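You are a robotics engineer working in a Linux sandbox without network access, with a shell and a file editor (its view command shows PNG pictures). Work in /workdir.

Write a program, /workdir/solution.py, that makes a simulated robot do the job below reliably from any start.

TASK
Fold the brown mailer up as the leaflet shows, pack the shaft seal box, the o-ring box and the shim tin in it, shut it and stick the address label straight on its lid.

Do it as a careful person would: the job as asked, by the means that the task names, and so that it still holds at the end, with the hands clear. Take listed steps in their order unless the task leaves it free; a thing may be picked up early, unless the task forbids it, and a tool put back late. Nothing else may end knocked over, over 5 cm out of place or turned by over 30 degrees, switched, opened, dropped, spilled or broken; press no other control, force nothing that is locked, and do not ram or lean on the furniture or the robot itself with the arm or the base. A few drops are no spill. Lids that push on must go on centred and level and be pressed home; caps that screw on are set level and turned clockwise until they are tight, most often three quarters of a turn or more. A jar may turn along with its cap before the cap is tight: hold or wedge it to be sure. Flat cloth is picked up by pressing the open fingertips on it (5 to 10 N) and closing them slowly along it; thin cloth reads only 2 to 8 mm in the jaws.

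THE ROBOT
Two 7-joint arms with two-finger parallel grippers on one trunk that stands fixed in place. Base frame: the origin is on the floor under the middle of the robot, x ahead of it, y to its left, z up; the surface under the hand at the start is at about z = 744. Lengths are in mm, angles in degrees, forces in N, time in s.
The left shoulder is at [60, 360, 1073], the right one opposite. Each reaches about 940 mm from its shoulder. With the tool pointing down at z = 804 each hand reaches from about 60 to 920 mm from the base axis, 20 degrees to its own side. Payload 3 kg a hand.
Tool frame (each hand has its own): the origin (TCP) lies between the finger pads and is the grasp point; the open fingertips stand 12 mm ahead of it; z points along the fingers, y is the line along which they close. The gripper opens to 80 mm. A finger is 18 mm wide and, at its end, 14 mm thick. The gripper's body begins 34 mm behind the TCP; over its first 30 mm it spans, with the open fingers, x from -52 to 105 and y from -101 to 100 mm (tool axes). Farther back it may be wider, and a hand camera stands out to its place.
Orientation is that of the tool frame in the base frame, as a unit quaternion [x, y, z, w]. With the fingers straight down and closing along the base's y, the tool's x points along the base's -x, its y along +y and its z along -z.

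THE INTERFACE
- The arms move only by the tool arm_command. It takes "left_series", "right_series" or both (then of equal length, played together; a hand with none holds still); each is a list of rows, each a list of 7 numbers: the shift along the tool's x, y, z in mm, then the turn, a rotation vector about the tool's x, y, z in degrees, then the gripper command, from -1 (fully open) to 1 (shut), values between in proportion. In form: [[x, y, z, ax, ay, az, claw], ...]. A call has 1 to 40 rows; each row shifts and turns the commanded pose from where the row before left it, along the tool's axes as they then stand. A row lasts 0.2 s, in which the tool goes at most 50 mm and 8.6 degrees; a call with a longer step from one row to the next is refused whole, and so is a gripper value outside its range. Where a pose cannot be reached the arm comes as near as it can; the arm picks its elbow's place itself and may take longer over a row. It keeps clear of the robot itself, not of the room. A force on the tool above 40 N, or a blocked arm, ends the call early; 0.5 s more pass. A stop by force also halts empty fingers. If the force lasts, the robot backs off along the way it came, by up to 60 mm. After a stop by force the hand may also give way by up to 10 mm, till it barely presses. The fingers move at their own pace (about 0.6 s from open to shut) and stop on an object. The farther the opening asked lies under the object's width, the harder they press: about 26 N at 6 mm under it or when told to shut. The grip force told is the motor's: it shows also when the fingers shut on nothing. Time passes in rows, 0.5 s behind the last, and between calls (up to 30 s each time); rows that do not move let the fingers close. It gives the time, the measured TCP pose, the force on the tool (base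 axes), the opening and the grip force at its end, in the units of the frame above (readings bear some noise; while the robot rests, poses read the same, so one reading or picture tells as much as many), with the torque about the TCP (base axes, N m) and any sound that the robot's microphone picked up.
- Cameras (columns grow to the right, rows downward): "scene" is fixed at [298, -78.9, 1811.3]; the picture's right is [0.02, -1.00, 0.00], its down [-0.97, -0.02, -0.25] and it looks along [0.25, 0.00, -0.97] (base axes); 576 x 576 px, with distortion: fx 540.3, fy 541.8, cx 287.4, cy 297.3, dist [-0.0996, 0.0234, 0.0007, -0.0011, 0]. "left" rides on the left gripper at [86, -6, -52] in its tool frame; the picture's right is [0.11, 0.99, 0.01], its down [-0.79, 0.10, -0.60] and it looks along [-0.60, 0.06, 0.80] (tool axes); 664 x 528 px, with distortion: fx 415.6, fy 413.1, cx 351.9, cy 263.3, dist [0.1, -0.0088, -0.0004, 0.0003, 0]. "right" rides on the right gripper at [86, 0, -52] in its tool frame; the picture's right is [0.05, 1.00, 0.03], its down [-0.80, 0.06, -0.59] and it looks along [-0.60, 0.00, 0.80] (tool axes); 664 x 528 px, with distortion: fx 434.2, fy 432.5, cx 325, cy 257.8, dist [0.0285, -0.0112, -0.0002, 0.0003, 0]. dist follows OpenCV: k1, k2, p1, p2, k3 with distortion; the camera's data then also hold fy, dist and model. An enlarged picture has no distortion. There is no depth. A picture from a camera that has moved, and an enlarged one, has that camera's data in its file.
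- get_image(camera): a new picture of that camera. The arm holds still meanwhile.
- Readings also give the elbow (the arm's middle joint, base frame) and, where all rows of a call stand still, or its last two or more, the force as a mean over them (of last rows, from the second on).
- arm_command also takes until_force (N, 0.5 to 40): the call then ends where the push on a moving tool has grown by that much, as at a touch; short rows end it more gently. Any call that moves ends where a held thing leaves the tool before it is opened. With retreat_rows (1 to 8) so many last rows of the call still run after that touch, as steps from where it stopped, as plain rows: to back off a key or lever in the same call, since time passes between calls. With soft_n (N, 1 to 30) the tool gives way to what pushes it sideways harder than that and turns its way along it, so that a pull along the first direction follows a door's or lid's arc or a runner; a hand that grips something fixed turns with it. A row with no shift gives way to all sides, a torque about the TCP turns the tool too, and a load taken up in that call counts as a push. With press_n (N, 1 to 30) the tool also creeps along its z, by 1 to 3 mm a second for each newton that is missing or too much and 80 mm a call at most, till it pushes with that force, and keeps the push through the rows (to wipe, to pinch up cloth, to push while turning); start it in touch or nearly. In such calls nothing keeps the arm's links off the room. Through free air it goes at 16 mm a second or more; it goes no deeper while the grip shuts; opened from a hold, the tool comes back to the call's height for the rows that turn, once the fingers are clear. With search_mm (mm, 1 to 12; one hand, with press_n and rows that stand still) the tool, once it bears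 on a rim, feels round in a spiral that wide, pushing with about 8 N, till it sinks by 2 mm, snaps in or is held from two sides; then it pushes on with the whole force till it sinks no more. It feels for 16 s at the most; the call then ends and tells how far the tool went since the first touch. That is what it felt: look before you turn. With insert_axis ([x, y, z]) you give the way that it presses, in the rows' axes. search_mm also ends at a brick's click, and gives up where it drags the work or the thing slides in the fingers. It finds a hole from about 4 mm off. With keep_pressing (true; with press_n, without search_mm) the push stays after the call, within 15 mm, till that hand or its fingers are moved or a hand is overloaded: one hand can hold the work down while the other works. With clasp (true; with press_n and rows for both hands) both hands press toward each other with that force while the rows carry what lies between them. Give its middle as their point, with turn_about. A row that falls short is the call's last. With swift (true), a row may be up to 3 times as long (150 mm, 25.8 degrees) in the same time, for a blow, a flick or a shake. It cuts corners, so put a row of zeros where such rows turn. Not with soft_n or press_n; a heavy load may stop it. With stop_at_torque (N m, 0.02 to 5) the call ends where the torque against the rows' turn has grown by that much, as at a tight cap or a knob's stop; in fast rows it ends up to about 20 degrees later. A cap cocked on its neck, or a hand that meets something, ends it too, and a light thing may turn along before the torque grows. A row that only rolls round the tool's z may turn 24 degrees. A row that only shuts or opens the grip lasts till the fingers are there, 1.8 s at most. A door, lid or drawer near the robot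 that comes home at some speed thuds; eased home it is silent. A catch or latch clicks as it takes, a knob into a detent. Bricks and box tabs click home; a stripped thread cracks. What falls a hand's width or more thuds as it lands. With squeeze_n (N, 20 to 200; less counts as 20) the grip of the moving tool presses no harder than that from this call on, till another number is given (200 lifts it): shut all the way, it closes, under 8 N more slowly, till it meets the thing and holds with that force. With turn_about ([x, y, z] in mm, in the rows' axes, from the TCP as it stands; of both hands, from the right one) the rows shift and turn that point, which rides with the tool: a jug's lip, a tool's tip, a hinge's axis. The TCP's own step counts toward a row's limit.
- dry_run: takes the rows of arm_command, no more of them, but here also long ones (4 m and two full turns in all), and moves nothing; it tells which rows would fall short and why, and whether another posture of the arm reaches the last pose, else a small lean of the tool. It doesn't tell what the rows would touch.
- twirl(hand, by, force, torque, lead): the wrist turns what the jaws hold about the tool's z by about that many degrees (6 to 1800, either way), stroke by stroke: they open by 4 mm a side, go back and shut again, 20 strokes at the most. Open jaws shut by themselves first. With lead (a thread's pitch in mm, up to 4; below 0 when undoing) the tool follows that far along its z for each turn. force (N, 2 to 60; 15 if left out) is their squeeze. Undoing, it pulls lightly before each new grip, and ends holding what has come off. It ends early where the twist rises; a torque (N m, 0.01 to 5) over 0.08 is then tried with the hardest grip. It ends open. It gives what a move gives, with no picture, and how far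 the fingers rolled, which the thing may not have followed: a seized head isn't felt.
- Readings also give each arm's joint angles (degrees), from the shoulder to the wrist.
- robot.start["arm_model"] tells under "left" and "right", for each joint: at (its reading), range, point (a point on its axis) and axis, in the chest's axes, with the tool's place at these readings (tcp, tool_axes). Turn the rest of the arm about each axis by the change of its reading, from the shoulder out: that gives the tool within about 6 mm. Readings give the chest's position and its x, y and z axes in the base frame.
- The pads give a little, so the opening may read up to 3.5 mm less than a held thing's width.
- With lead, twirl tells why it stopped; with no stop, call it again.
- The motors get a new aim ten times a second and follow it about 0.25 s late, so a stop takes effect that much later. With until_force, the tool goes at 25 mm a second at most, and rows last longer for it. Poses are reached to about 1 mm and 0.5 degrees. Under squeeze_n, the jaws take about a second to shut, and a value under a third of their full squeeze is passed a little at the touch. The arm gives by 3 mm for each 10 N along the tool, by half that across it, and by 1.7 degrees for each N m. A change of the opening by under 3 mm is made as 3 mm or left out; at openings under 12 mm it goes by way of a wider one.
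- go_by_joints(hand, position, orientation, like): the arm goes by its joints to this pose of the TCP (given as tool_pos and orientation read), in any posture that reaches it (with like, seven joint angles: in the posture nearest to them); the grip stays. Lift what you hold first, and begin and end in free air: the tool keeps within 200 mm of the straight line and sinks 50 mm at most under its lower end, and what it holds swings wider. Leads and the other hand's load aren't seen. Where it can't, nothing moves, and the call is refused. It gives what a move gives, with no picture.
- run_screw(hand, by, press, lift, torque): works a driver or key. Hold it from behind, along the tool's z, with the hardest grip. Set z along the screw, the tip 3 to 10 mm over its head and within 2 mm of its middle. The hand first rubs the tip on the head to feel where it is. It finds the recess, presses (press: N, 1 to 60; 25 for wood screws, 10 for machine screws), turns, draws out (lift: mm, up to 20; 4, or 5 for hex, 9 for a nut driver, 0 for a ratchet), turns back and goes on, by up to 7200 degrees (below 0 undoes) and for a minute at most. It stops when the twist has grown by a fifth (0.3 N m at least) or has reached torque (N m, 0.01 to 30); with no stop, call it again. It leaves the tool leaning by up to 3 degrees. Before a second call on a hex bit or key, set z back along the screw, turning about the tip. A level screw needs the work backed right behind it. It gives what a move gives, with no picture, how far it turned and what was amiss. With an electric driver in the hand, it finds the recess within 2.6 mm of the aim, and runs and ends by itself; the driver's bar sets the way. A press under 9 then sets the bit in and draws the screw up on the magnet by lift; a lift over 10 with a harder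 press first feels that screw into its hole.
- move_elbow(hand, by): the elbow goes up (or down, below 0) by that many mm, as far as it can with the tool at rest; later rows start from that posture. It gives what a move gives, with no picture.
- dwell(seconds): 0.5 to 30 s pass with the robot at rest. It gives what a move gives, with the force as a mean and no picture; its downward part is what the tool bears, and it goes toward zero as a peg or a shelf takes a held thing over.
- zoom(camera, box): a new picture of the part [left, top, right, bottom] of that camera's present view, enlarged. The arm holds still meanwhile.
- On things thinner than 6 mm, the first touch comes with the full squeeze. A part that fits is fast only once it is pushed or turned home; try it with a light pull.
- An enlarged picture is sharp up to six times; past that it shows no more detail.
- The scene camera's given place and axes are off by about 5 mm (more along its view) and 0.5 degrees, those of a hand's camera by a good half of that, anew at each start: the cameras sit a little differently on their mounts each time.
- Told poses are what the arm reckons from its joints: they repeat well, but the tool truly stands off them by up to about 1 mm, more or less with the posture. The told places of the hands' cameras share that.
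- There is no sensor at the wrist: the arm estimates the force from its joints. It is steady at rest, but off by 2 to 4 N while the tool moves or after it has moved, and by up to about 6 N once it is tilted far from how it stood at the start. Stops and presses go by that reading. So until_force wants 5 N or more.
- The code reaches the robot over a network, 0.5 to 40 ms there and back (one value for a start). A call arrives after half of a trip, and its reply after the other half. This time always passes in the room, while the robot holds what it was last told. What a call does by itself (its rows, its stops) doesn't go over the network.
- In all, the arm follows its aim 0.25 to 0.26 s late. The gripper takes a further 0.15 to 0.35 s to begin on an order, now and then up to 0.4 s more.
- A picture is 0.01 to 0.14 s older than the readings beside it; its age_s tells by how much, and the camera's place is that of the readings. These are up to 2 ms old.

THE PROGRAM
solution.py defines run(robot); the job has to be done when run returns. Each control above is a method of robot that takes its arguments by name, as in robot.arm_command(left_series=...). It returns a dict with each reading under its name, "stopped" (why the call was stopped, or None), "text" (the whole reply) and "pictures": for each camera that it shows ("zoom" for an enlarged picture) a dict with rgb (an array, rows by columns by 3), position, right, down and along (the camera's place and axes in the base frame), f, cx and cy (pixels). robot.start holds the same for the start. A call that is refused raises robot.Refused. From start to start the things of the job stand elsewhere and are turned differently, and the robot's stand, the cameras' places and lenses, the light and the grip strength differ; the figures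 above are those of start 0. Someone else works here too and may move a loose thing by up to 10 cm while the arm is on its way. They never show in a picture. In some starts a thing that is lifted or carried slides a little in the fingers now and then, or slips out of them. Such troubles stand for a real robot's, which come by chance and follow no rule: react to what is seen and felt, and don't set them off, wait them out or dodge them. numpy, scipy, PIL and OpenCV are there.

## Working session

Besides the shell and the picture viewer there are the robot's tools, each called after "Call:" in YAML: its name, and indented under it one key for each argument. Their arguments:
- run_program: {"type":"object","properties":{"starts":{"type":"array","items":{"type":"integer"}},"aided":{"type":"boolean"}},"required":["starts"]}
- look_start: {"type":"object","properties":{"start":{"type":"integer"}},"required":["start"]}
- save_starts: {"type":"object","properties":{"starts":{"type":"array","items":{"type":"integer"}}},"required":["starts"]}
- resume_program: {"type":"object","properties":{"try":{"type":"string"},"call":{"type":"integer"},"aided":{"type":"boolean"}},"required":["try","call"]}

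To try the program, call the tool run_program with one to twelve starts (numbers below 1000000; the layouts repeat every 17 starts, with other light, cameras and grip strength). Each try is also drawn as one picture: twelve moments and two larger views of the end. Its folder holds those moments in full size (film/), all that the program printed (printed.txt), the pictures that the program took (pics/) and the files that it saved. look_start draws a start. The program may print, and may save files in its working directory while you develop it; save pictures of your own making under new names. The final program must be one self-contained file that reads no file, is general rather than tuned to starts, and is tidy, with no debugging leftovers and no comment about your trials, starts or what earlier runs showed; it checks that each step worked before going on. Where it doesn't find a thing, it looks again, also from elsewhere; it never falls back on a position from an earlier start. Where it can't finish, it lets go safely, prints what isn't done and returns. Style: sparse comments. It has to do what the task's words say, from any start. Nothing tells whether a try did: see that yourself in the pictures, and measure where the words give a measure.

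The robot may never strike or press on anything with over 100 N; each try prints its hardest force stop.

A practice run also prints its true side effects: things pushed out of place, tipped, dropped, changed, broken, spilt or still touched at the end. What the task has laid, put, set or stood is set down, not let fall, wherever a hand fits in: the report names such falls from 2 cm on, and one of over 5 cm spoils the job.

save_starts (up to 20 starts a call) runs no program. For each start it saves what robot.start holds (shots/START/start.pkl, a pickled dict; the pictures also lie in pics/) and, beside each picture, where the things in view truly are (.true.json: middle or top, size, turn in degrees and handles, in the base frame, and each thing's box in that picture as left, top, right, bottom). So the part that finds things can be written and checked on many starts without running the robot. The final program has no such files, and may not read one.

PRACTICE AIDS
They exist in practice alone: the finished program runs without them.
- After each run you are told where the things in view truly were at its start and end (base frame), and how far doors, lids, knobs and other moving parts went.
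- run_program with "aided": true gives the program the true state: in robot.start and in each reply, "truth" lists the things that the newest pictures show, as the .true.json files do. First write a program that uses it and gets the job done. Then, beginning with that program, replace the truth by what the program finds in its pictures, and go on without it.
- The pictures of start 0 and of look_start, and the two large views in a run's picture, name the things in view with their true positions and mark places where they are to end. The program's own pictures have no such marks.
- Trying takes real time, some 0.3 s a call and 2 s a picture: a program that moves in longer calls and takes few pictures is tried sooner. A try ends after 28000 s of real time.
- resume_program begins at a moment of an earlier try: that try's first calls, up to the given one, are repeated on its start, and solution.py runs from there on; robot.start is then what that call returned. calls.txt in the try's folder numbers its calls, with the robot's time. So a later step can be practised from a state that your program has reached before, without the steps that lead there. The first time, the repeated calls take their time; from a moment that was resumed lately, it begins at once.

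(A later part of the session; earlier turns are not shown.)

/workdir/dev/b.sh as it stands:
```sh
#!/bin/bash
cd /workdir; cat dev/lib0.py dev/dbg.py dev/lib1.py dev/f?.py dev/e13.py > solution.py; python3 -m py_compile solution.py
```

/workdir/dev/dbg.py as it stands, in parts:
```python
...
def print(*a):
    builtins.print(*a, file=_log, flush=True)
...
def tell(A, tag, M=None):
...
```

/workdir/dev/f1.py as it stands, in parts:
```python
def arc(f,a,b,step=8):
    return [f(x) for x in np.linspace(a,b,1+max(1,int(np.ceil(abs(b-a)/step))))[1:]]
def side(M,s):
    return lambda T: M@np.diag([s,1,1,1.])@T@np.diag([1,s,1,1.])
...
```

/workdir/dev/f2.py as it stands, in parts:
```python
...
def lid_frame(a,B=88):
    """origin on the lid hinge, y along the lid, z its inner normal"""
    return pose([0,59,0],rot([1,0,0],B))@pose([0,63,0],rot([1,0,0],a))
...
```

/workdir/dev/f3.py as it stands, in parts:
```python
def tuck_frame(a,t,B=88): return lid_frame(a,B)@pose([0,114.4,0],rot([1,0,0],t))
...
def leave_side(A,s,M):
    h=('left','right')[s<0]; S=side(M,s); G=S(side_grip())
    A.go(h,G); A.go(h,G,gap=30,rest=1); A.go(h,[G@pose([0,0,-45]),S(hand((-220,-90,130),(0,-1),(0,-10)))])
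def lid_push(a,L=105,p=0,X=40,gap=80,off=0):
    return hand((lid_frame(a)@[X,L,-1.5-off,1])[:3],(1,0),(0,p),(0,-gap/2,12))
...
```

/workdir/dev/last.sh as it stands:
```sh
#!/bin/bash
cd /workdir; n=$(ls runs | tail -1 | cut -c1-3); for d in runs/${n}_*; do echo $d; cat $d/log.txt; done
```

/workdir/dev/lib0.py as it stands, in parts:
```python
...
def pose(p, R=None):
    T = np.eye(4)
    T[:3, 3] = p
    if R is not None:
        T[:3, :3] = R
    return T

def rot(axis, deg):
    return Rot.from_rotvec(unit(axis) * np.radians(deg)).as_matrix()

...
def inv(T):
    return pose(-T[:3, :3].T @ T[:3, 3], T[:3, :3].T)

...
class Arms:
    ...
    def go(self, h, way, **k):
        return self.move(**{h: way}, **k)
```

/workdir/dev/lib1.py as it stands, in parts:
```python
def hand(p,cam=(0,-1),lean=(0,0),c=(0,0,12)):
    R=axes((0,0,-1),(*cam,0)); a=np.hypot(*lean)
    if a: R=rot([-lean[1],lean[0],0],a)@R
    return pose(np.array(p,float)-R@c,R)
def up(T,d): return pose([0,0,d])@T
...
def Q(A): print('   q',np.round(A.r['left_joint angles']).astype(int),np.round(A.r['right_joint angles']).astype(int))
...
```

```bash
cd /workdir && cat >> dev/f3.py <<'E'
def straddle(a,t,p,L=78,X=40):
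    """rear fingertip on the lid, front pad on the flap"""
    T=lid_push(a+2,L,p,X,0); F=inv(T)@tuck_frame(a,t,90)
    c,d=(F@[X,0,-1.5,1])[:3],F[:3,1]
    gap=min(80,(c+d*min(56,(12-c[2])/d[2]))[1])
    return T@pose([0,gap/2,0]),gap
def shut(A,s,M):
    w=('right','left')[s<0]; S=side(M,s)
    f=lambda a:S(lid_push(a+2,np.interp(a,[4,57],[106,78]),np.interp(a,[4,57],[-8,-20]))); a0=4
    for a in (20,40,57):
        A.go(w,arc(f,a0,a,4),rest=1); tell(A,'a%d'%a,M); a0=a
    for t in (88,98,108):
        T,g=straddle(57,t,-20); A.go(w,S(T),gap=g,mm=4,rest=2); tell(A,'t%d'%t,M)
    for a in (61,64,68):
        T,g=straddle(a,108,-20-(a-57)*0.6); A.go(w,S(T),mm=4,rest=1); tell(A,'a%d'%a,M)
    Q(A)
    for g in (60,80): A.go(w,S(lid_push(70,78,-26,gap=g)),gap=g,mm=4,rest=1)
    tell(A,'open',M)
    f=lambda a:S(lid_push(a+2,np.interp(a,[68,90],[78,85]),np.interp(a,[68,90],[-26,-5]))); a0=68
    for a in (80,88,92,95):
        A.go(w,arc(f,a0,a,3),rest=1); tell(A,'a%d'%a,M); a0=a
    A.go(w,up(A.aim[w],40),mm=8); tell(A,'off',M); A.go(w,up(A.aim[w],100),rest=30); tell(A,'off',M)
E
cat > dev/e13.py <<'E'

def run(robot):
    A = Arms(robot); A.z0=745.8
    M=pose([500,50,A.z0],rot([0,0,1],-90))
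    leave_side(A,1,M); tell(A,'left',M)
    shut(A,1,M)
E
dev/b.sh
```

```text
(no output)
```

Call:
resume_program:
  try: "054_start14"
  call: 225
  aided: true

```text
start 14: the program ran to its end; ended at 540 s after 20 calls; force stops 4, the hardest at 61 N; side effects: none; picture: runs/055_start14/film.png
truly, at the start (base frame, mm): brown mailer middle [509.0, -57.0, 746.0], turned -81.0 degrees; shaft seal box middle [648.0, 323.0, 754.0], turned 12.0 degrees; brown mailer inside top [512.0, -56.0, 747.0], turned -81.0 degrees; o-ring box middle [796.0, 110.0, 752.0], turned 170.0 degrees; shim tin middle [636.0, 228.0, 753.0], turned 161.0 degrees; address label middle [618.0, -300.0, 819.0], turned -106.0 degrees; label feeder middle [656.0, -311.0, 782.0], turned -106.0 degrees; brown mailer right inner wall middle [539.0, -249.0, 746.0], turned to 0.0 degrees (shut 90.0, open 0.0); brown mailer right wall top middle [533.0, -215.0, 746.0], turned to 0.0 degrees (shut 90.0, open 0.0); brown mailer right outer wall middle [528.0, -180.0, 746.0], turned to -0.0 degrees (shut 90.0, open 0.0); brown mailer right back ear middle [615.0, -158.0, 746.0], turned to 0.0 degrees (shut 90.0, open 0.0); brown mailer right front ear middle [439.0, -186.0, 746.0], turned to -0.0 degrees (shut 90.0, open 0.0); brown mailer right lid wing middle [703.0, -133.0, 746.0], turned to 0.0 degrees (shut 90.0, open 0.0); brown mailer back wall middle [598.0, -43.0, 746.0], turned to -0.0 degrees (shut 90.0, open 0.0); brown mailer left inner wall middle [478.0, 135.0, 746.0], turned to 0.0 degrees (shut 90.0, open 0.0); brown mailer front wall middle [419.0, -71.0, 746.0], turned to 0.0 degrees (shut 90.0, open 0.0)
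truly, at the end (base frame, mm): brown mailer middle [465.0, 48.0, 746.0], turned -99.0 degrees; brown mailer inside top [469.0, 47.0, 747.0], turned -99.0 degrees; o-ring box middle [469.0, 17.0, 755.0], turned 171.0 degrees; shim tin middle [447.0, 81.0, 756.0], turned 151.0 degrees; address label middle [618.0, -300.0, 819.0], turned -106.0 degrees; brown mailer tuck flap middle [469.0, 47.0, 924.0], turned to 70.5 degrees (shut 90.0, open 0.0); brown mailer right lid wing middle [473.0, -36.0, 860.0], turned to 91.1 degrees (shut 90.0, open 0.0); brown mailer lid middle [509.0, 40.0, 865.0], turned to 12.1 degrees (shut 90.0, open 0.0); brown mailer left wall top middle [479.0, 137.0, 809.0], turned to 90.2 degrees (shut 90.0, open 0.0); brown mailer left lid wing middle [500.0, 126.0, 860.0], turned to 87.6 degrees (shut 90.0, open 0.0); brown mailer left front ear middle [447.0, 142.0, 776.0], turned to 89.5 degrees (shut 90.0, open 0.0); brown mailer left outer wall middle [480.0, 140.0, 778.0], turned to 89.6 degrees (shut 90.0, open 0.0); brown mailer right wall top middle [450.0, -41.0, 809.0], turned to 79.9 degrees (shut 90.0, open 0.0); brown mailer left inner wall middle [479.0, 133.0, 778.0], turned to 89.2 degrees (shut 90.0, open 0.0); brown mailer right inner wall middle [451.0, -38.0, 779.0], turned to 99.4 degrees (shut 90.0, open 0.0); brown mailer right outer wall middle [449.0, -45.0, 778.0], turned to 89.7 degrees (shut 90.0, open 0.0)
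truly, parts that move: brown mailer right inner wall turns from 90 (shut) to 0 (open) degrees: 0 at the start, 0 to 99.4 on the way, 99.4 at the end; brown mailer right wall top turns from 90 (shut) to 0 (open) degrees: 0 at the start, 0 to 80 on the way, 79.9 at the end; brown mailer right outer wall turns from 90 (shut) to 0 (open) degrees: -0 at the start, -0 to 89.7 on the way, 89.7 at the end; brown mailer right back ear turns from 90 (shut) to 0 (open) degrees: 0 at the start, 0 to 0 on the way, 0 at the end; brown mailer right front ear turns from 90 (shut) to 0 (open) degrees: -0 at the start, -0 to -0 on the way, -0 at the end; brown mailer right lid wing turns from 90 (shut) to 0 (open) degrees: 0 at the start, 0 to 155.2 on the way, 91.1 at the end; brown mailer back wall turns from 90 (shut) to 0 (open) degrees: -0 at the start, -0 to 91.2 on the way, 91 at the end; brown mailer left inner wall turns from 90 (shut) to 0 (open) degrees: 0 at the start, 0 to 89.4 on the way, 89.2 at the end
```

```bash
cd /workdir && dev/last.sh | sed 's/[LR][oti]=[0-9]*//g; s/e[LR][FB]=[89][09]//g; s/ l\[[^g]*g[0-9]*//' | tr -s ' ' | cut -c1-200 | grep -v -e relax ; tail -1 runs/055_start14/calls.txt
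```

```text
runs/055_start14
left t511 M[495 48 746] y-92 t0 | r[40.8 14.9 164.6] f[-2 0 1] g80 | F=90 B=91 lid=-1 tuck=78 wL=87 wR=91
a20 t513 M[490 47 746] y-94 t0 | r[40. -10.1 147.2] f[-2 1 0] g80 | F=90 B=91 lid=10 tuck=78 wL=87 wR=91
a40 t514 M[488 47 746] y-95 t0 | r[40.9 -31.8 119.5] f[0 -1 -2] g80 | F=90 B=91 lid=29 tuck=78 wL=87 wR=91
a57 t516 M[488 47 746] y-95 t0 | r[40. -40.7 93.2] f[-1 -1 1] g80 | F=90 B=91 lid=46 tuck=78 wL=88 wR=91
t88 t517 M[487 47 746] y-95 t0 | r[40.2 -35.5 95.2] f[-1 -1 4] g69 | F=90 B=91 lid=46 tuck=78 wL=88 wR=91
t98 t519 M[486 48 746] y-95 t0 | r[40.3 -28.3 103.5] f[1 -4 13] g58 | F=90 B=90 lid=40 tuck=86 wL=88 wR=91
t108 t521 M[486 48 746] y-95 t0 | r[40.9 -23.7 107.3] f[5 -4 17] g54 | F=90 B=90 lid=37 tuck=91 wL=88 wR=91
a61 t522 M[486 48 746] y-95 t0 | r[40.6 -25.7 104.1] f[6 -3 21] g54 | F=90 B=90 lid=40 tuck=91 wL=88 wR=91
a64 t523 M[486 48 746] y-95 t0 | r[40.2 -27.1 101.5] f[4 -3 23] g54 | F=90 B=90 lid=42 tuck=91 wL=88 wR=91
a68 t524 M[486 48 747] y-95 t1 | r[39.7 -27.8 97.4] f[4 -4 26] g54 | F=90 B=90 lid=47 tuck=90 wL=88 wR=91
 q [ -1 -13 19 170 4 13 14] [ 22 20 20 132 -80 26 23]
open t527 M[487 47 746] y-95 t0 | r[40.4 -45.8 76.6] f[0 0 1] g80 | F=90 B=91 lid=59 tuck=79 wL=88 wR=91
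a80 t528 M[484 48 746] y-95 t0 | r[38.9 -50.9 82.1] f[1 8 21] g80 | F=90 B=91 lid=57 tuck=73 wL=88 wR=91
STOP stopped in row 4 (right hand): the force on the tool passed its limit at 48 N (the readings are from after the stop); the commanded pose is now the measured one
a88 t530 M[480 48 746] y-96 t0 | r[38.7 -49. 89. ] f[-1 -1 1] g80 | F=90 B=91 lid=51 tuck=73 wL=88 wR=91
STOP stopped in row 3 (right hand): the force on the tool passed its limit at 55 N (the readings are from after the stop); the commanded pose is now the measured one
a92 t530 M[478 49 746] y-95 t0 | r[37.8 -49.5 90.6] f[-3 -2 2] g80 | F=90 B=91 lid=50 tuck=72 wL=88 wR=91
STOP stopped in row 3 (right hand): the force on the tool passed its limit at 61 N (the readings are from after the stop); the commanded pose is now the measured one
a95 t532 M[477 48 746] y-96 t0 | r[37.5 -50.2 90.6] f[-1 0 2] g80 | F=90 B=91 lid=50 tuck=70 wL=88 wR=91
off t533 M[465 48 746] y-99 t0 | r[37.9 -50.6 129.6] f[0 0 -2] g80 | F=90 B=91 lid=22 tuck=70 wL=88 wR=91
off t540 M[465 48 746] y-99 t0 | r[37.4 -49.4 229.3] f[0 0 0] g80 | lid=12 tuck=70 wL=88 wR=91 B~91
245 540.2 s arm_command
```

```bash
cd /workdir && python3 - <<'E'
s=open('dev/f3.py').read()
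a=s.index("def straddle(")
s=s[:a]+'''def on_lid(a,L,p,gap=80,X=0):
    return hand((lid_frame(a,91)@[X,L,-1.5,1])[:3],(1,0),(0,p),(0,-gap/2,12))
def straddle(a,t,L=67,d=35):
    """rear fingertip on the lid, front fingertip on the flap"""
    c=(tuck_frame(a,t,91)@[0,d,-1.5,1]-lid_frame(a,91)@[0,L,-1.5,1])[:3]
    gap=np.linalg.norm(c); p=np.degrees(np.arctan2(c[2],-c[1]))
    return on_lid(a,L,p,gap),gap,p
def shut(A,s,M,t0=78):
    w=('right','left')[s<0]; S=side(M,s); L=67
    T,g,p=straddle(52,t0); print(g,p)
    f=lambda a:S(on_lid(a,L,np.interp(a,[3,20,35,52],[-2,-15,-15,p]))); a0=3
    A.go(w,S(on_lid(0,105,-2,X=40)),rest=10); A.go(w,[S(on_lid(-3,105,0)),S(on_lid(-3,76,0))]); tell(A,'down',M)
    leave_side(A,1,M); tell(A,'left',M)
    A.go(w,f(3),mm=3)
    for a in (10,20,35,52):
        A.go(w,arc(f,a0,a,3),rest=1); tell(A,'a%d'%a,M); a0=a
    A.go(w,S(on_lid(52,L,p,g)),gap=g,mm=4,rest=2); tell(A,'seat',M)
    for t in (90,101,112):
        T,g,p=straddle(52,t); A.go(w,S(T),gap=g,mm=3,rest=2); tell(A,'t%d'%t,M)
    for a in (58,63,68):
        T,g,p=straddle(a,112); A.go(w,S(T),mm=4,deg=2,rest=1); tell(A,'a%d'%a,M)
    Q(A); print(g,p)
    for g in (58,70): A.go(w,S(on_lid(68,L,p,g)),gap=g,mm=4,rest=1)
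    tell(A,'open',M)
    f=lambda a:S(on_lid(a,L,np.interp(a,[68,74,90],[p,0,3]),70)); a0=68
    for a in (80,88,92,96):
        A.go(w,arc(f,a0,a,3),rest=1); tell(A,'a%d'%a,M); a0=a
    A.go(w,up(A.aim[w],40),mm=8); tell(A,'off',M); A.go(w,up(A.aim[w],100),rest=30); tell(A,'off',M)
'''
open('dev/f3.py','w').write(s)
E
cat > dev/e13.py <<'E'

def run(robot):
    A = Arms(robot); A.z0=745.8
    M=pose([500,50,A.z0],rot([0,0,1],-90))
    shut(A,1,M)
E
dev/b.sh
```

```text
(no output)
```

Call:
resume_program:
  try: "054_start14"
  call: 225
  aided: true

```text
start 14: the program ran to its end; ended at 549 s after 25 calls; force stops 17, the hardest at 115 N; side effects: so mailer left dust is still touched; so mailer front is still touched; picture: runs/056_start14/film.png
truly, at the start (base frame, mm): brown mailer middle [509.0, -57.0, 746.0], turned -81.0 degrees; shaft seal box middle [648.0, 323.0, 754.0], turned 12.0 degrees; brown mailer inside top [512.0, -56.0, 747.0], turned -81.0 degrees; o-ring box middle [796.0, 110.0, 752.0], turned 170.0 degrees; shim tin middle [636.0, 228.0, 753.0], turned 161.0 degrees; address label middle [618.0, -300.0, 819.0], turned -106.0 degrees; label feeder middle [656.0, -311.0, 782.0], turned -106.0 degrees; brown mailer right inner wall middle [539.0, -249.0, 746.0], turned to 0.0 degrees (shut 90.0, open 0.0); brown mailer right wall top middle [533.0, -215.0, 746.0], turned to 0.0 degrees (shut 90.0, open 0.0); brown mailer right outer wall middle [528.0, -180.0, 746.0], turned to -0.0 degrees (shut 90.0, open 0.0); brown mailer right back ear middle [615.0, -158.0, 746.0], turned to 0.0 degrees (shut 90.0, open 0.0); brown mailer right front ear middle [439.0, -186.0, 746.0], turned to -0.0 degrees (shut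 90.0, open 0.0); brown mailer right lid wing middle [703.0, -133.0, 746.0], turned to 0.0 degrees (shut 90.0, open 0.0); brown mailer back wall middle [598.0, -43.0, 746.0], turned to -0.0 degrees (shut 90.0, open 0.0); brown mailer left inner wall middle [478.0, 135.0, 746.0], turned to 0.0 degrees (shut 90.0, open 0.0); brown mailer front wall middle [419.0, -71.0, 746.0], turned to 0.0 degrees (shut 90.0, open 0.0)
truly, at the end (base frame, mm): brown mailer middle [465.0, 57.0, 746.0], turned -98.0 degrees; brown mailer inside top [469.0, 56.0, 747.0], turned -98.0 degrees; address label middle [618.0, -300.0, 819.0], turned -106.0 degrees; brown mailer left front ear middle [444.0, 151.0, 777.0], turned to 89.5 degrees (shut 90.0, open 0.0); brown mailer left wall top middle [477.0, 146.0, 809.0], turned to 88.8 degrees (shut 90.0, open 0.0); brown mailer left outer wall middle [478.0, 150.0, 778.0], turned to 89.6 degrees (shut 90.0, open 0.0); brown mailer left lid wing middle [490.0, 139.0, 851.0], turned to 84.5 degrees (shut 90.0, open 0.0); brown mailer front wall middle [406.0, 65.0, 777.0], turned to 88.6 degrees (shut 90.0, open 0.0); brown mailer tuck flap middle [448.0, 59.0, 918.0], turned to 49.2 degrees (shut 90.0, open 0.0); brown mailer lid middle [500.0, 52.0, 860.0], turned to 27.5 degrees (shut 90.0, open 0.0); brown mailer back wall middle [524.0, 49.0, 777.0], turned to 88.8 degrees (shut 90.0, open 0.0)
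truly, parts that move: brown mailer right inner wall turns from 90 (shut) to 0 (open) degrees: 0 at the start, 0 to 100.1 on the way, 100.1 at the end; brown mailer right wall top turns from 90 (shut) to 0 (open) degrees: 0 at the start, 0 to 79.9 on the way, 79.2 at the end; brown mailer right outer wall turns from 90 (shut) to 0 (open) degrees: -0 at the start, -0 to -0 on the way, -0 at the end; brown mailer right back ear turns from 90 (shut) to 0 (open) degrees: 0 at the start, 0 to 0 on the way, 0 at the end; brown mailer right front ear turns from 90 (shut) to 0 (open) degrees: -0 at the start, -0 to -0 on the way, -0 at the end; brown mailer right lid wing turns from 90 (shut) to 0 (open) degrees: 0 at the start, 0 to 91.2 on the way, 91 at the end; brown mailer back wall turns from 90 (shut) to 0 (open) degrees: -0 at the start, -0 to 91.1 on the way, 88.8 at the end; brown mailer left inner wall turns from 90 (shut) to 0 (open) degrees: 0 at the start, 0 to 90.5 on the way, 90.5 at the end
```

```bash
cd /workdir && dev/last.sh | sed 's/[LR][oti]=[0-9]*//g; s/e[LR][FB]=[89][09]//g; s/ l\[[^g]*g[0-9]*//' | tr -s ' ' | cut -c1-200 | grep -v -e relax ; tail -1 runs/056_start14/calls.txt
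```

```text
runs/056_start14
66.38503953773052 4.7507370655044365
down t511 M[500 50 746] y-90 t0 | r[-0. 22.2 139.2] f[-1 0 1] g80 | F=90 B=91 lid=-3 tuck=86 wL=87 wR=91
STOP stopped in row 3 (left hand): the force on the tool passed its limit at 115 N (the readings are from after the stop) (hand on the other arm); the commanded pose is now the measured one
left t514 M[494 50 746] y-90 t0 | r[-0.2 22.5 139.2] f[0 -1 -1] g80 | F=90 B=91 lid=-6 tuck=88 wL=87 wR=91
a10 t517 M[491 50 746] y-90 t0 | r[0.8 13.3 136.9] f[4 18 26] g80 | F=90 B=91 lid=-2 tuck=88 wL=87 wR=91
STOP stopped in row 3 (left hand): the force on the tool passed its limit at 48 N (the readings are from after the stop) (hand on the other arm); the commanded pose is now the measured one
a20 t518 M[489 51 746] y-90 t0 | r[-0.6 11.8 137.7] f[-1 -3 2] g80 | F=90 B=91 lid=-3 tuck=88 wL=87 wR=91
STOP stopped in row 3 (left hand): the force on the tool passed its limit at 56 N (the readings are from after the stop) (hand on the other arm); the commanded pose is now the measured one
a35 t519 M[485 53 746] y-89 t0 | r[0.2 3.5 132.7] f[-4 -2 0] g80 | F=90 lid=1 tuck=91 wL=87 wR=91 B~92
STOP stopped in row 3 (right hand): the force on the tool passed its limit at 46 N (the readings are from after the stop) (hand on the other arm); the commanded pose is now the measured one
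a52 t520 M[481 54 746] y-89 t0 | r[3.6 -6.1 125. ] f[-2 -2 1] g80 | F=89 lid=6 tuck=94 wL=87 wR=91 B~92
STOP stopped in row 8 (right hand): the force on the tool passed its limit at 43 N (the readings are from after the stop); the commanded pose is now the measured one
seat t522 M[475 55 746] y-92 t0 | r[0.5 -16.5 128.4] f[0 0 4] g67 | F=89 lid=14 tuck=80 wL=88 wR=91 B~91
STOP stopped in row 9 (right hand): the force on the tool passed its limit at 43 N (the readings are from after the stop); the commanded pose is now the measured one
t90 t524 M[472 57 746] y-95 t0 | r[-1.1 -16.4 127.4] f[0 -2 5] g61 | F=89 lid=16 tuck=79 wL=88 wR=91 B~90
STOP stopped in row 9 (right hand): the force on the tool passed its limit at 44 N (the readings are from after the stop); the commanded pose is now the measured one
t101 t527 M[468 58 747] y-95 t1 | r[-1.9 -15.7 127.1] f[0 0 7] g55 | F=89 lid=16 tuck=82 wL=88 wR=91 B~89
STOP stopped in row 8 (right hand): the force on the tool passed its limit at 43 N (the readings are from after the stop); the commanded pose is now the measured one
t112 t529 M[461 59 746] y-96 t0 | r[-2.7 -14. 128.3] f[1 -1 11] g48 | F=89 B=90 lid=9 tuck=91 wL=88 wR=91
STOP stopped in row 7 (right hand): the force on the tool passed its limit at 47 N (the readings are from after the stop) (hand on the other arm); the commanded pose is now the measured one
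a58 t530 M[461 59 746] y-96 t1 | r[-4.1 -15.7 126.9] f[-1 -2 8] g49 | F=90 B=89 lid=14 tuck=90 wL=88 wR=91
STOP stopped in row 6 (right hand): the force on the tool passed its limit at 48 N (the readings are from after the stop) (hand on the other arm); the commanded pose is now the measured one
a63 t532 M[461 59 746] y-96 t0 | r[-5.4 -18.2 125.5] f[2 -3 10] g49 | F=90 B=89 lid=16 tuck=90 wL=88 wR=91
STOP stopped in row 6 (right hand): the force on the tool passed its limit at 46 N (the readings are from after the stop) (hand on the other arm); the commanded pose is now the measured one
a68 t534 M[461 59 746] y-96 t0 | r[-6.5 -20.2 125.2] f[1 -3 8] g49 | F=90 B=90 lid=15 tuck=89 wL=88 wR=91
 q [ -32 30 58 148 -116 42 119] [ 17 23 28 124 -42 31 -11]
49.6407181814011 -23.0481628064923
STOP stopped in row 6 (right hand): the force on the tool passed its limit at 44 N (the readings are from after the stop) (hand on the other arm); the commanded pose is now the measured one
STOP stopped in row 6 (right hand): the force on the tool passed its limit at 47 N (the readings are from after the stop) (hand on the other arm); the commanded pose is now the measured one
open t537 M[466 58 746] y-95 t0 | r[-8.9 -27.2 121.4] f[-2 -2 5] g70 | F=88 lid=22 tuck=84 wL=88 wR=91 B~89
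STOP stopped in row 3 (right hand): the force on the tool passed its limit at 57 N (the readings are from after the stop) (hand on the other arm); the commanded pose is now the measured one
a80 t538 M[465 59 746] y-96 t0 | r[-9.9 -30.2 117.9] f[0 -2 6] g70 | F=87 lid=31 tuck=81 wL=87 wR=91 B~85
STOP stopped in row 2 (right hand): the force on the tool passed its limit at 42 N (the readings are from after the stop); the commanded pose is now the measured one
a88 t539 M[466 58 746] y-96 t0 | r[-9.3 -32.3 116.9] f[1 -4 9] g70 | F=87 lid=32 tuck=81 wL=86 wR=91 B~85
STOP stopped in row 2 (right hand): the force on the tool passed its limit at 48 N (the readings are from after the stop); the commanded pose is now the measured one
a92 t540 M[466 58 746] y-96 t0 | r[-10.1 -33.8 117.3] f[1 -5 9] g70 | F=88 lid=31 tuck=79 wL=86 wR=91 B~86
STOP stopped in row 2 (right hand): the force on the tool passed its limit at 59 N (the readings are from after the stop); the commanded pose is now the measured one
a96 t541 M[469 59 746] y-95 t0 | r[-10.5 -36.3 112.1] f[3 -6 8] g70 | F=87 lid=38 tuck=64 wL=86 wR=91 B~86
off t542 M[469 59 746] y-95 t0 | r[-10.3 -35.4 151. ] f[-2 -2 -2] g70 | F=88 B=88 lid=32 tuck=52 wL=86 wR=91
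off t549 M[465 57 746] y-98 t0 | r[-10.1 -34.9 250.8] f[-1 -2 0] g70 | F=89 B=89 lid=28 tuck=49 wL=84
250 549.3 s arm_command
```

```bash
cd /workdir && ls && cat dev/b.sh dev/last.sh && cat dev/lib0.py dev/dbg.py dev/lib1.py
```

```text
__pycache__
dev
pics
runs
shots
solution.py
start0
tmp
#!/bin/bash
cd /workdir; cat dev/lib0.py dev/dbg.py dev/lib1.py dev/f?.py dev/e13.py > solution.py; python3 -m py_compile solution.py
#!/bin/bash
cd /workdir; n=$(ls runs | tail -1 | cut -c1-3); for d in runs/${n}_*; do echo $d; cat $d/log.txt; done
import time
import numpy as np
import cv2
from scipy.spatial.transform import Rotation as Rot

HANDS = ("left", "right")
np.set_printoptions(precision=1, suppress=True, linewidth=200)

def unit(v):
    v = np.asarray(v, float)
    return v / np.linalg.norm(v)

def pose(p, R=None):
    T = np.eye(4)
    T[:3, 3] = p
    if R is not None:
        T[:3, :3] = R
    return T

def rot(axis, deg):
    return Rot.from_rotvec(unit(axis) * np.radians(deg)).as_matrix()

def axes(z, x):
    z = unit(z)
    x = unit(np.asarray(x, float) - z * np.dot(x, z))
    return np.column_stack([x, np.cross(z, x), z])

def inv(T):
    return pose(-T[:3, :3].T @ T[:3, 3], T[:3, :3].T)

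def step(A, B):
    D = inv(A) @ B
    return D[:3, 3], np.degrees(Rot.from_matrix(D[:3, :3]).as_rotvec())

def between(A, B, s):
    _, w = step(A, B)
    return pose(A[:3, 3] + s * (B[:3, 3] - A[:3, 3]), A[:3, :3] @ Rot.from_rotvec(np.radians(w) * s).as_matrix())

class Arms:
    def __init__(self, robot):
        self.robot = robot
        self.r = robot.start
        self.aim = {h: self.at(h) for h in HANDS}
        self.gap = {h: 80.0 if self.r[h + "_grip_width"] > 78 else self.r[h + "_grip_width"] for h in HANDS}
        for h in HANDS:
            if self.r[h + "_gripper_force"] > 5: self.gap[h] = 0

    def at(self, h):
        return pose(self.r[h + "_tool_pos"], Rot.from_quat(self.r[h + "_orientation"]).as_matrix())

    def force(self, h):
        return np.array(self.r[h + "_ft_force"])

    def move(self, left=None, right=None, mm=45, deg=8, gap=None, rest=0, **opt):
        paths = {}
        for h, way in (("left", left), ("right", right)):
            if way is None:
                continue
            if isinstance(way, np.ndarray) and way.ndim == 2:
                way = [way]
            cur, out = self.aim[h], []
            for T in way:
                d, w = step(cur, T)
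                n = max(1, int(np.ceil(max(np.linalg.norm(d) / mm, np.linalg.norm(w) / deg))))
                out += [between(cur, T, (i + 1) / n) for i in range(n)]
                cur = T
            paths[h] = out
            if gap is not None:
                self.gap[h] = gap[h] if isinstance(gap, dict) else gap
        n = max(len(p) for p in paths.values()) + rest
        for p in paths.values():
            p += [p[-1]] * (n - len(p))
        for a in range(0, n, 40):
            series = {}
            for h, p in paths.items():
                rows = []
                for T in p[a:a + 40]:
                    d, w = step(self.aim[h], T)
                    rows.append([float(x) for x in (*d, *w, 1 - self.gap[h] / 40)])
                    self.aim[h] = T
                series[h + "_series"] = rows
            self.r = self.robot.arm_command(**series, **opt)
            if getattr(self,"showq",0): print("   q",np.round(self.r["left_joint angles"]).astype(int),np.round(self.r["right_joint angles"]).astype(int),np.round(self.r["left_elbow"]),np.round(self.r["right_elbow"]))
            if self.r.get("heard"): print("HEARD", repr(self.r["heard"]))
            if self.r["stopped"] or "press_n" in opt or "soft_n" in opt:
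                for h in (HANDS if self.r["stopped"] else paths):
                    self.aim[h] = self.at(h)
            for h in paths:
                if h + " hand out of reach" in self.r["text"]:
                    self.aim[h] = self.at(h); print("SHORT", [l for l in self.r["text"].split("\n") if "out of reach" in l])
            if self.r["stopped"]:
                "as was asked" in self.r["stopped"] or print("STOP", self.r["stopped"])
                return False
        return True

    def go(self, h, way, **k):
        return self.move(**{h: way}, **k)
import builtins
_log = open('log.txt','w')
def print(*a):
    builtins.print(*a, file=_log, flush=True)
SHORT = {'front wall':'F','back wall':'B','lid':'lid','tuck flap':'tuck','left outer wall':'Lo','left wall top':'Lt','left inner wall':'Li','right outer wall':'Ro','right wall top':'Rt','right inner wall':'Ri','left front ear':'eLF','right front ear':'eRF','left back ear':'eLB','right back ear':'eRB','left lid wing':'wL','right lid wing':'wR'}
def things(r):
    t = r.get('truth')
    if t is None: return {}
    if isinstance(t, dict): t = t['things']
    return {x['name']: x for x in t}
def true_frame(r):
    m = things(r)['brown mailer']
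    return pose(m['centre'], rot([0,0,1], m['yaw']))
def tell(A, tag, M=None):
    T = things(A.r)
    s = ' '.join('%s=%.0f' % (v, T['brown mailer '+k]['now']) for k, v in SHORT.items() if 'brown mailer '+k in T and abs(T['brown mailer '+k]['now'])>0.5)
    m = T.get('brown mailer')
    if m and 'brown mailer back wall' not in T and 'brown mailer lid' in T:
        q=inv(true_frame(A.r))@[*T['brown mailer lid']['pivot'],1]; s+=' B~%.0f'%np.degrees(np.arctan2(q[2],q[1]-59))
    ms = '' if m is None else 'M%s y%.0f t%s' % ([int(x) for x in m['centre']], m['yaw'], m['tilt'])
    Mi = np.eye(4) if M is None else inv(M)
    out = ''
    for h in HANDS:
        tip = (Mi @ A.at(h) @ [0,0,12,1])[:3]
        out += ' %s%s f%s g%.0f' % (h[0], tip, np.round(Mi[:3,:3] @ A.force(h)).astype(int), A.r[h+'_grip_width'])
    snd = [l for l in A.r['text'].split('\n') if not any(k in l for k in ('time:','_tool_pos','_orientation','_force','force:','_torque','_grip_width','joint angles','_elbow','allow a turn','chest','as was asked','still pressing','stops so far','stopped in','out of reach'))]
    print(' '.join(('%s t%.0f %s |%s | %s %s' % (tag, A.r['time'], ms, out, s, snd or '')).replace(',','').replace('[ ','[').replace('[ ','[').split()))

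ARM_MODEL={'arm_model': {'left': {'at': [-0.8, -5.55, 3.54, 130.91, 0.39, 54.64, 2.47], 'range': [[-164.0, 164.0], [-99.0, 99.0], [-164.0, 164.0], [6.0, 174.0], [-164.0, 164.0], [-33.0, 179.0], [-209.0, 119.0]], 'point': [[60.0, 360.0, 0.0], [60.0, 360.0, 0.0], [29.5, 359.6, 314.5], [111.5, 355.6, 322.5], [472.0, 339.4, 167.4], [472.0, 339.4, 167.4], [559.9, 335.6, 60.4]], 'axis': [[0.0, 0.0, -1.0], [-0.014, 0.9999, 0.0], [0.0966, 0.0014, -0.9953], [0.0476, 0.9989, 0.006], [-0.8146, 0.0354, 0.5789], [0.0436, 0.9991, 0.0004], [0.0002, -0.0004, 1.0]], 'slides': [False, False, False, False, False, False, False], 'tcp': [559.9, 335.6, -39.6], 'tool_axes': [[-1.0, 0.0005, 0.0002], [0.0005, 1.0, 0.0004], [-0.0002, 0.0004, -1.0]]}, 'right': {'at': [8.05, -7.07, 5.73, 131.56, 0.85, 55.48, 13.26], 'range': [[-164.0, 164.0], [-99.0, 99.0], [-164.0, 164.0], [6.0, 174.0], [-164.0, 164.0], [-33.0, 179.0], [-209.0, 119.0]], 'point': [[60.0, -360.0, 0.0], [60.0, -360.0, 0.0], [21.5, -365.4, 313.6], [101.0, -345.9, 323.7], [454.2, -261.5, 174.0], [454.2, -261.5, 174.0], [539.8, -241.3, 67.0]], 'axis': [[0.0, 0.0, 1.0], [-0.14, 0.9901, 0.0], [-0.1219, -0.0172, 0.9924], [-0.2374, 0.9713, -0.0123], [0.802, 0.1888, -0.5668], [-0.2292, 0.9734, 0.0], [-0.0001, 0.0, -1.0]], 'slides': [False, False, False, False, False, False, False], 'tcp': [539.8, -241.3, -33.0], 'tool_axes': [[-1.0, 0.0002, 0.0002], [0.0002, 1.0, 0.0], [-0.0001, 0.0, -1.0]]}}, 'chest position': [0.1, 0.1, 1073.1], 'chest axes': [[1.0, -0.0003, 0.0], [0.0003, 1.0, 0.0], [0.0, 0.0, 1.0]]}

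def hand(p,cam=(0,-1),lean=(0,0),c=(0,0,12)):
    R=axes((0,0,-1),(*cam,0)); a=np.hypot(*lean)
    if a: R=rot([-lean[1],lean[0],0],a)@R
    return pose(np.array(p,float)-R@c,R)
def up(T,d): return pose([0,0,d])@T
def feel(A,h,T,depth=3.5):
    A.go(h,up(T,6),mm=25)
    for k in range(5):
        A.go(h,up(T,-depth-2*k),mm=4,rest=1)
        if A.at(h)[2,3]-A.aim[h][2,3]>1.6: break
    return A.at(h)[2,3]-T[2,3]
def press(A,h,T,d=8):
    dz=feel(A,h,T,d)
    if abs(dz)>1: A.go(h,up(T,dz-d),rest=1)
    return dz
def Q(A): print('   q',np.round(A.r['left_joint angles']).astype(int),np.round(A.r['right_joint angles']).astype(int))
def angle(A,name): return things(A.r)['brown mailer '+name]['now']
def free(A,h,d=40):
    A.go(h,up(A.aim[h],d),rest=2); A.aim[h]=A.at(h)

class Chain:
    EASY=np.array([0,15,25,130,-20,40,0.]); WEIGHT=np.array([.5,.2,.5,.1,.6,.1,.05])
    def __init__(s,start,h):
        m=start['arm_model'][h]; C=pose(start['chest position'],np.array(start['chest axes']).T)
        s.at=np.array(m['at']); s.lim=np.array(m['range']); s.p=np.array(m['point'])@C[:3,:3].T+C[:3,3]; s.a=np.array([C[:3,:3]@unit(a) for a in m['axis']])
        s.T=C@pose(m['tcp'],Rot.from_matrix(np.array(m['tool_axes']).T).as_matrix())
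    def fk(s,q):
        T=np.eye(4); P=[];A=[]
        for p,a,R in zip(s.p,s.a,Rot.from_rotvec(s.a*np.radians(q-s.at)[:,None]).as_matrix()):
            P.append(T[:3,:3]@p+T[:3,3]); A.append(T[:3,:3]@a); T=T@pose(p-R@p,R)
        return T@s.T,np.array(P),np.array(A)
    def ik(s,G,n=70):
        q=s.EASY.copy()
        for it in range(n):
            T,P,A=s.fk(q); e=np.r_[(G[:3,3]-T[:3,3])/300,Rot.from_matrix(G[:3,:3]@T[:3,:3].T).as_rotvec()]
            J=np.vstack([np.cross(A,T[:3,3]-P).T/300,A.T]); Ji=J.T@np.linalg.inv(J@J.T+1e-3*np.eye(6))
            g=np.radians(s.WEIGHT*(s.EASY-q)+4*(np.maximum(0,s.lim[:,0]+15-q)-np.maximum(0,q-s.lim[:,1]+15)))
            dq=np.degrees(Ji@e+(np.eye(7)-Ji@J)@g*(0.2 if it<n-8 else 0)); q=np.clip(q+dq*min(1,20/np.abs(dq).max()),*s.lim.T)
        return q,np.linalg.norm(e)*300
def relax(A,h):
    if not hasattr(A,'chain'):
        import pickle; S=A.robot.start if 'arm_model' in A.robot.start else ARM_MODEL
        A.chain={k:Chain(S,k) for k in HANDS}
    T=A.aim[h]; q,e=A.chain[h].ik(T); q0=np.array(A.r[h+'_joint angles'])
    if e<2 and np.abs(q-q0).max()>20:
        A.r=A.robot.go_by_joints(hand=h,position=T[:3,3].tolist(),orientation=Rot.from_matrix(T[:3,:3]).as_quat().tolist(),like=q.tolist())
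        print('relax',h,q0.astype(int),q.astype(int),np.array(A.r[h+'_joint angles']).astype(int),step(T,A.at(h)),A.r['stopped'] or '')
```

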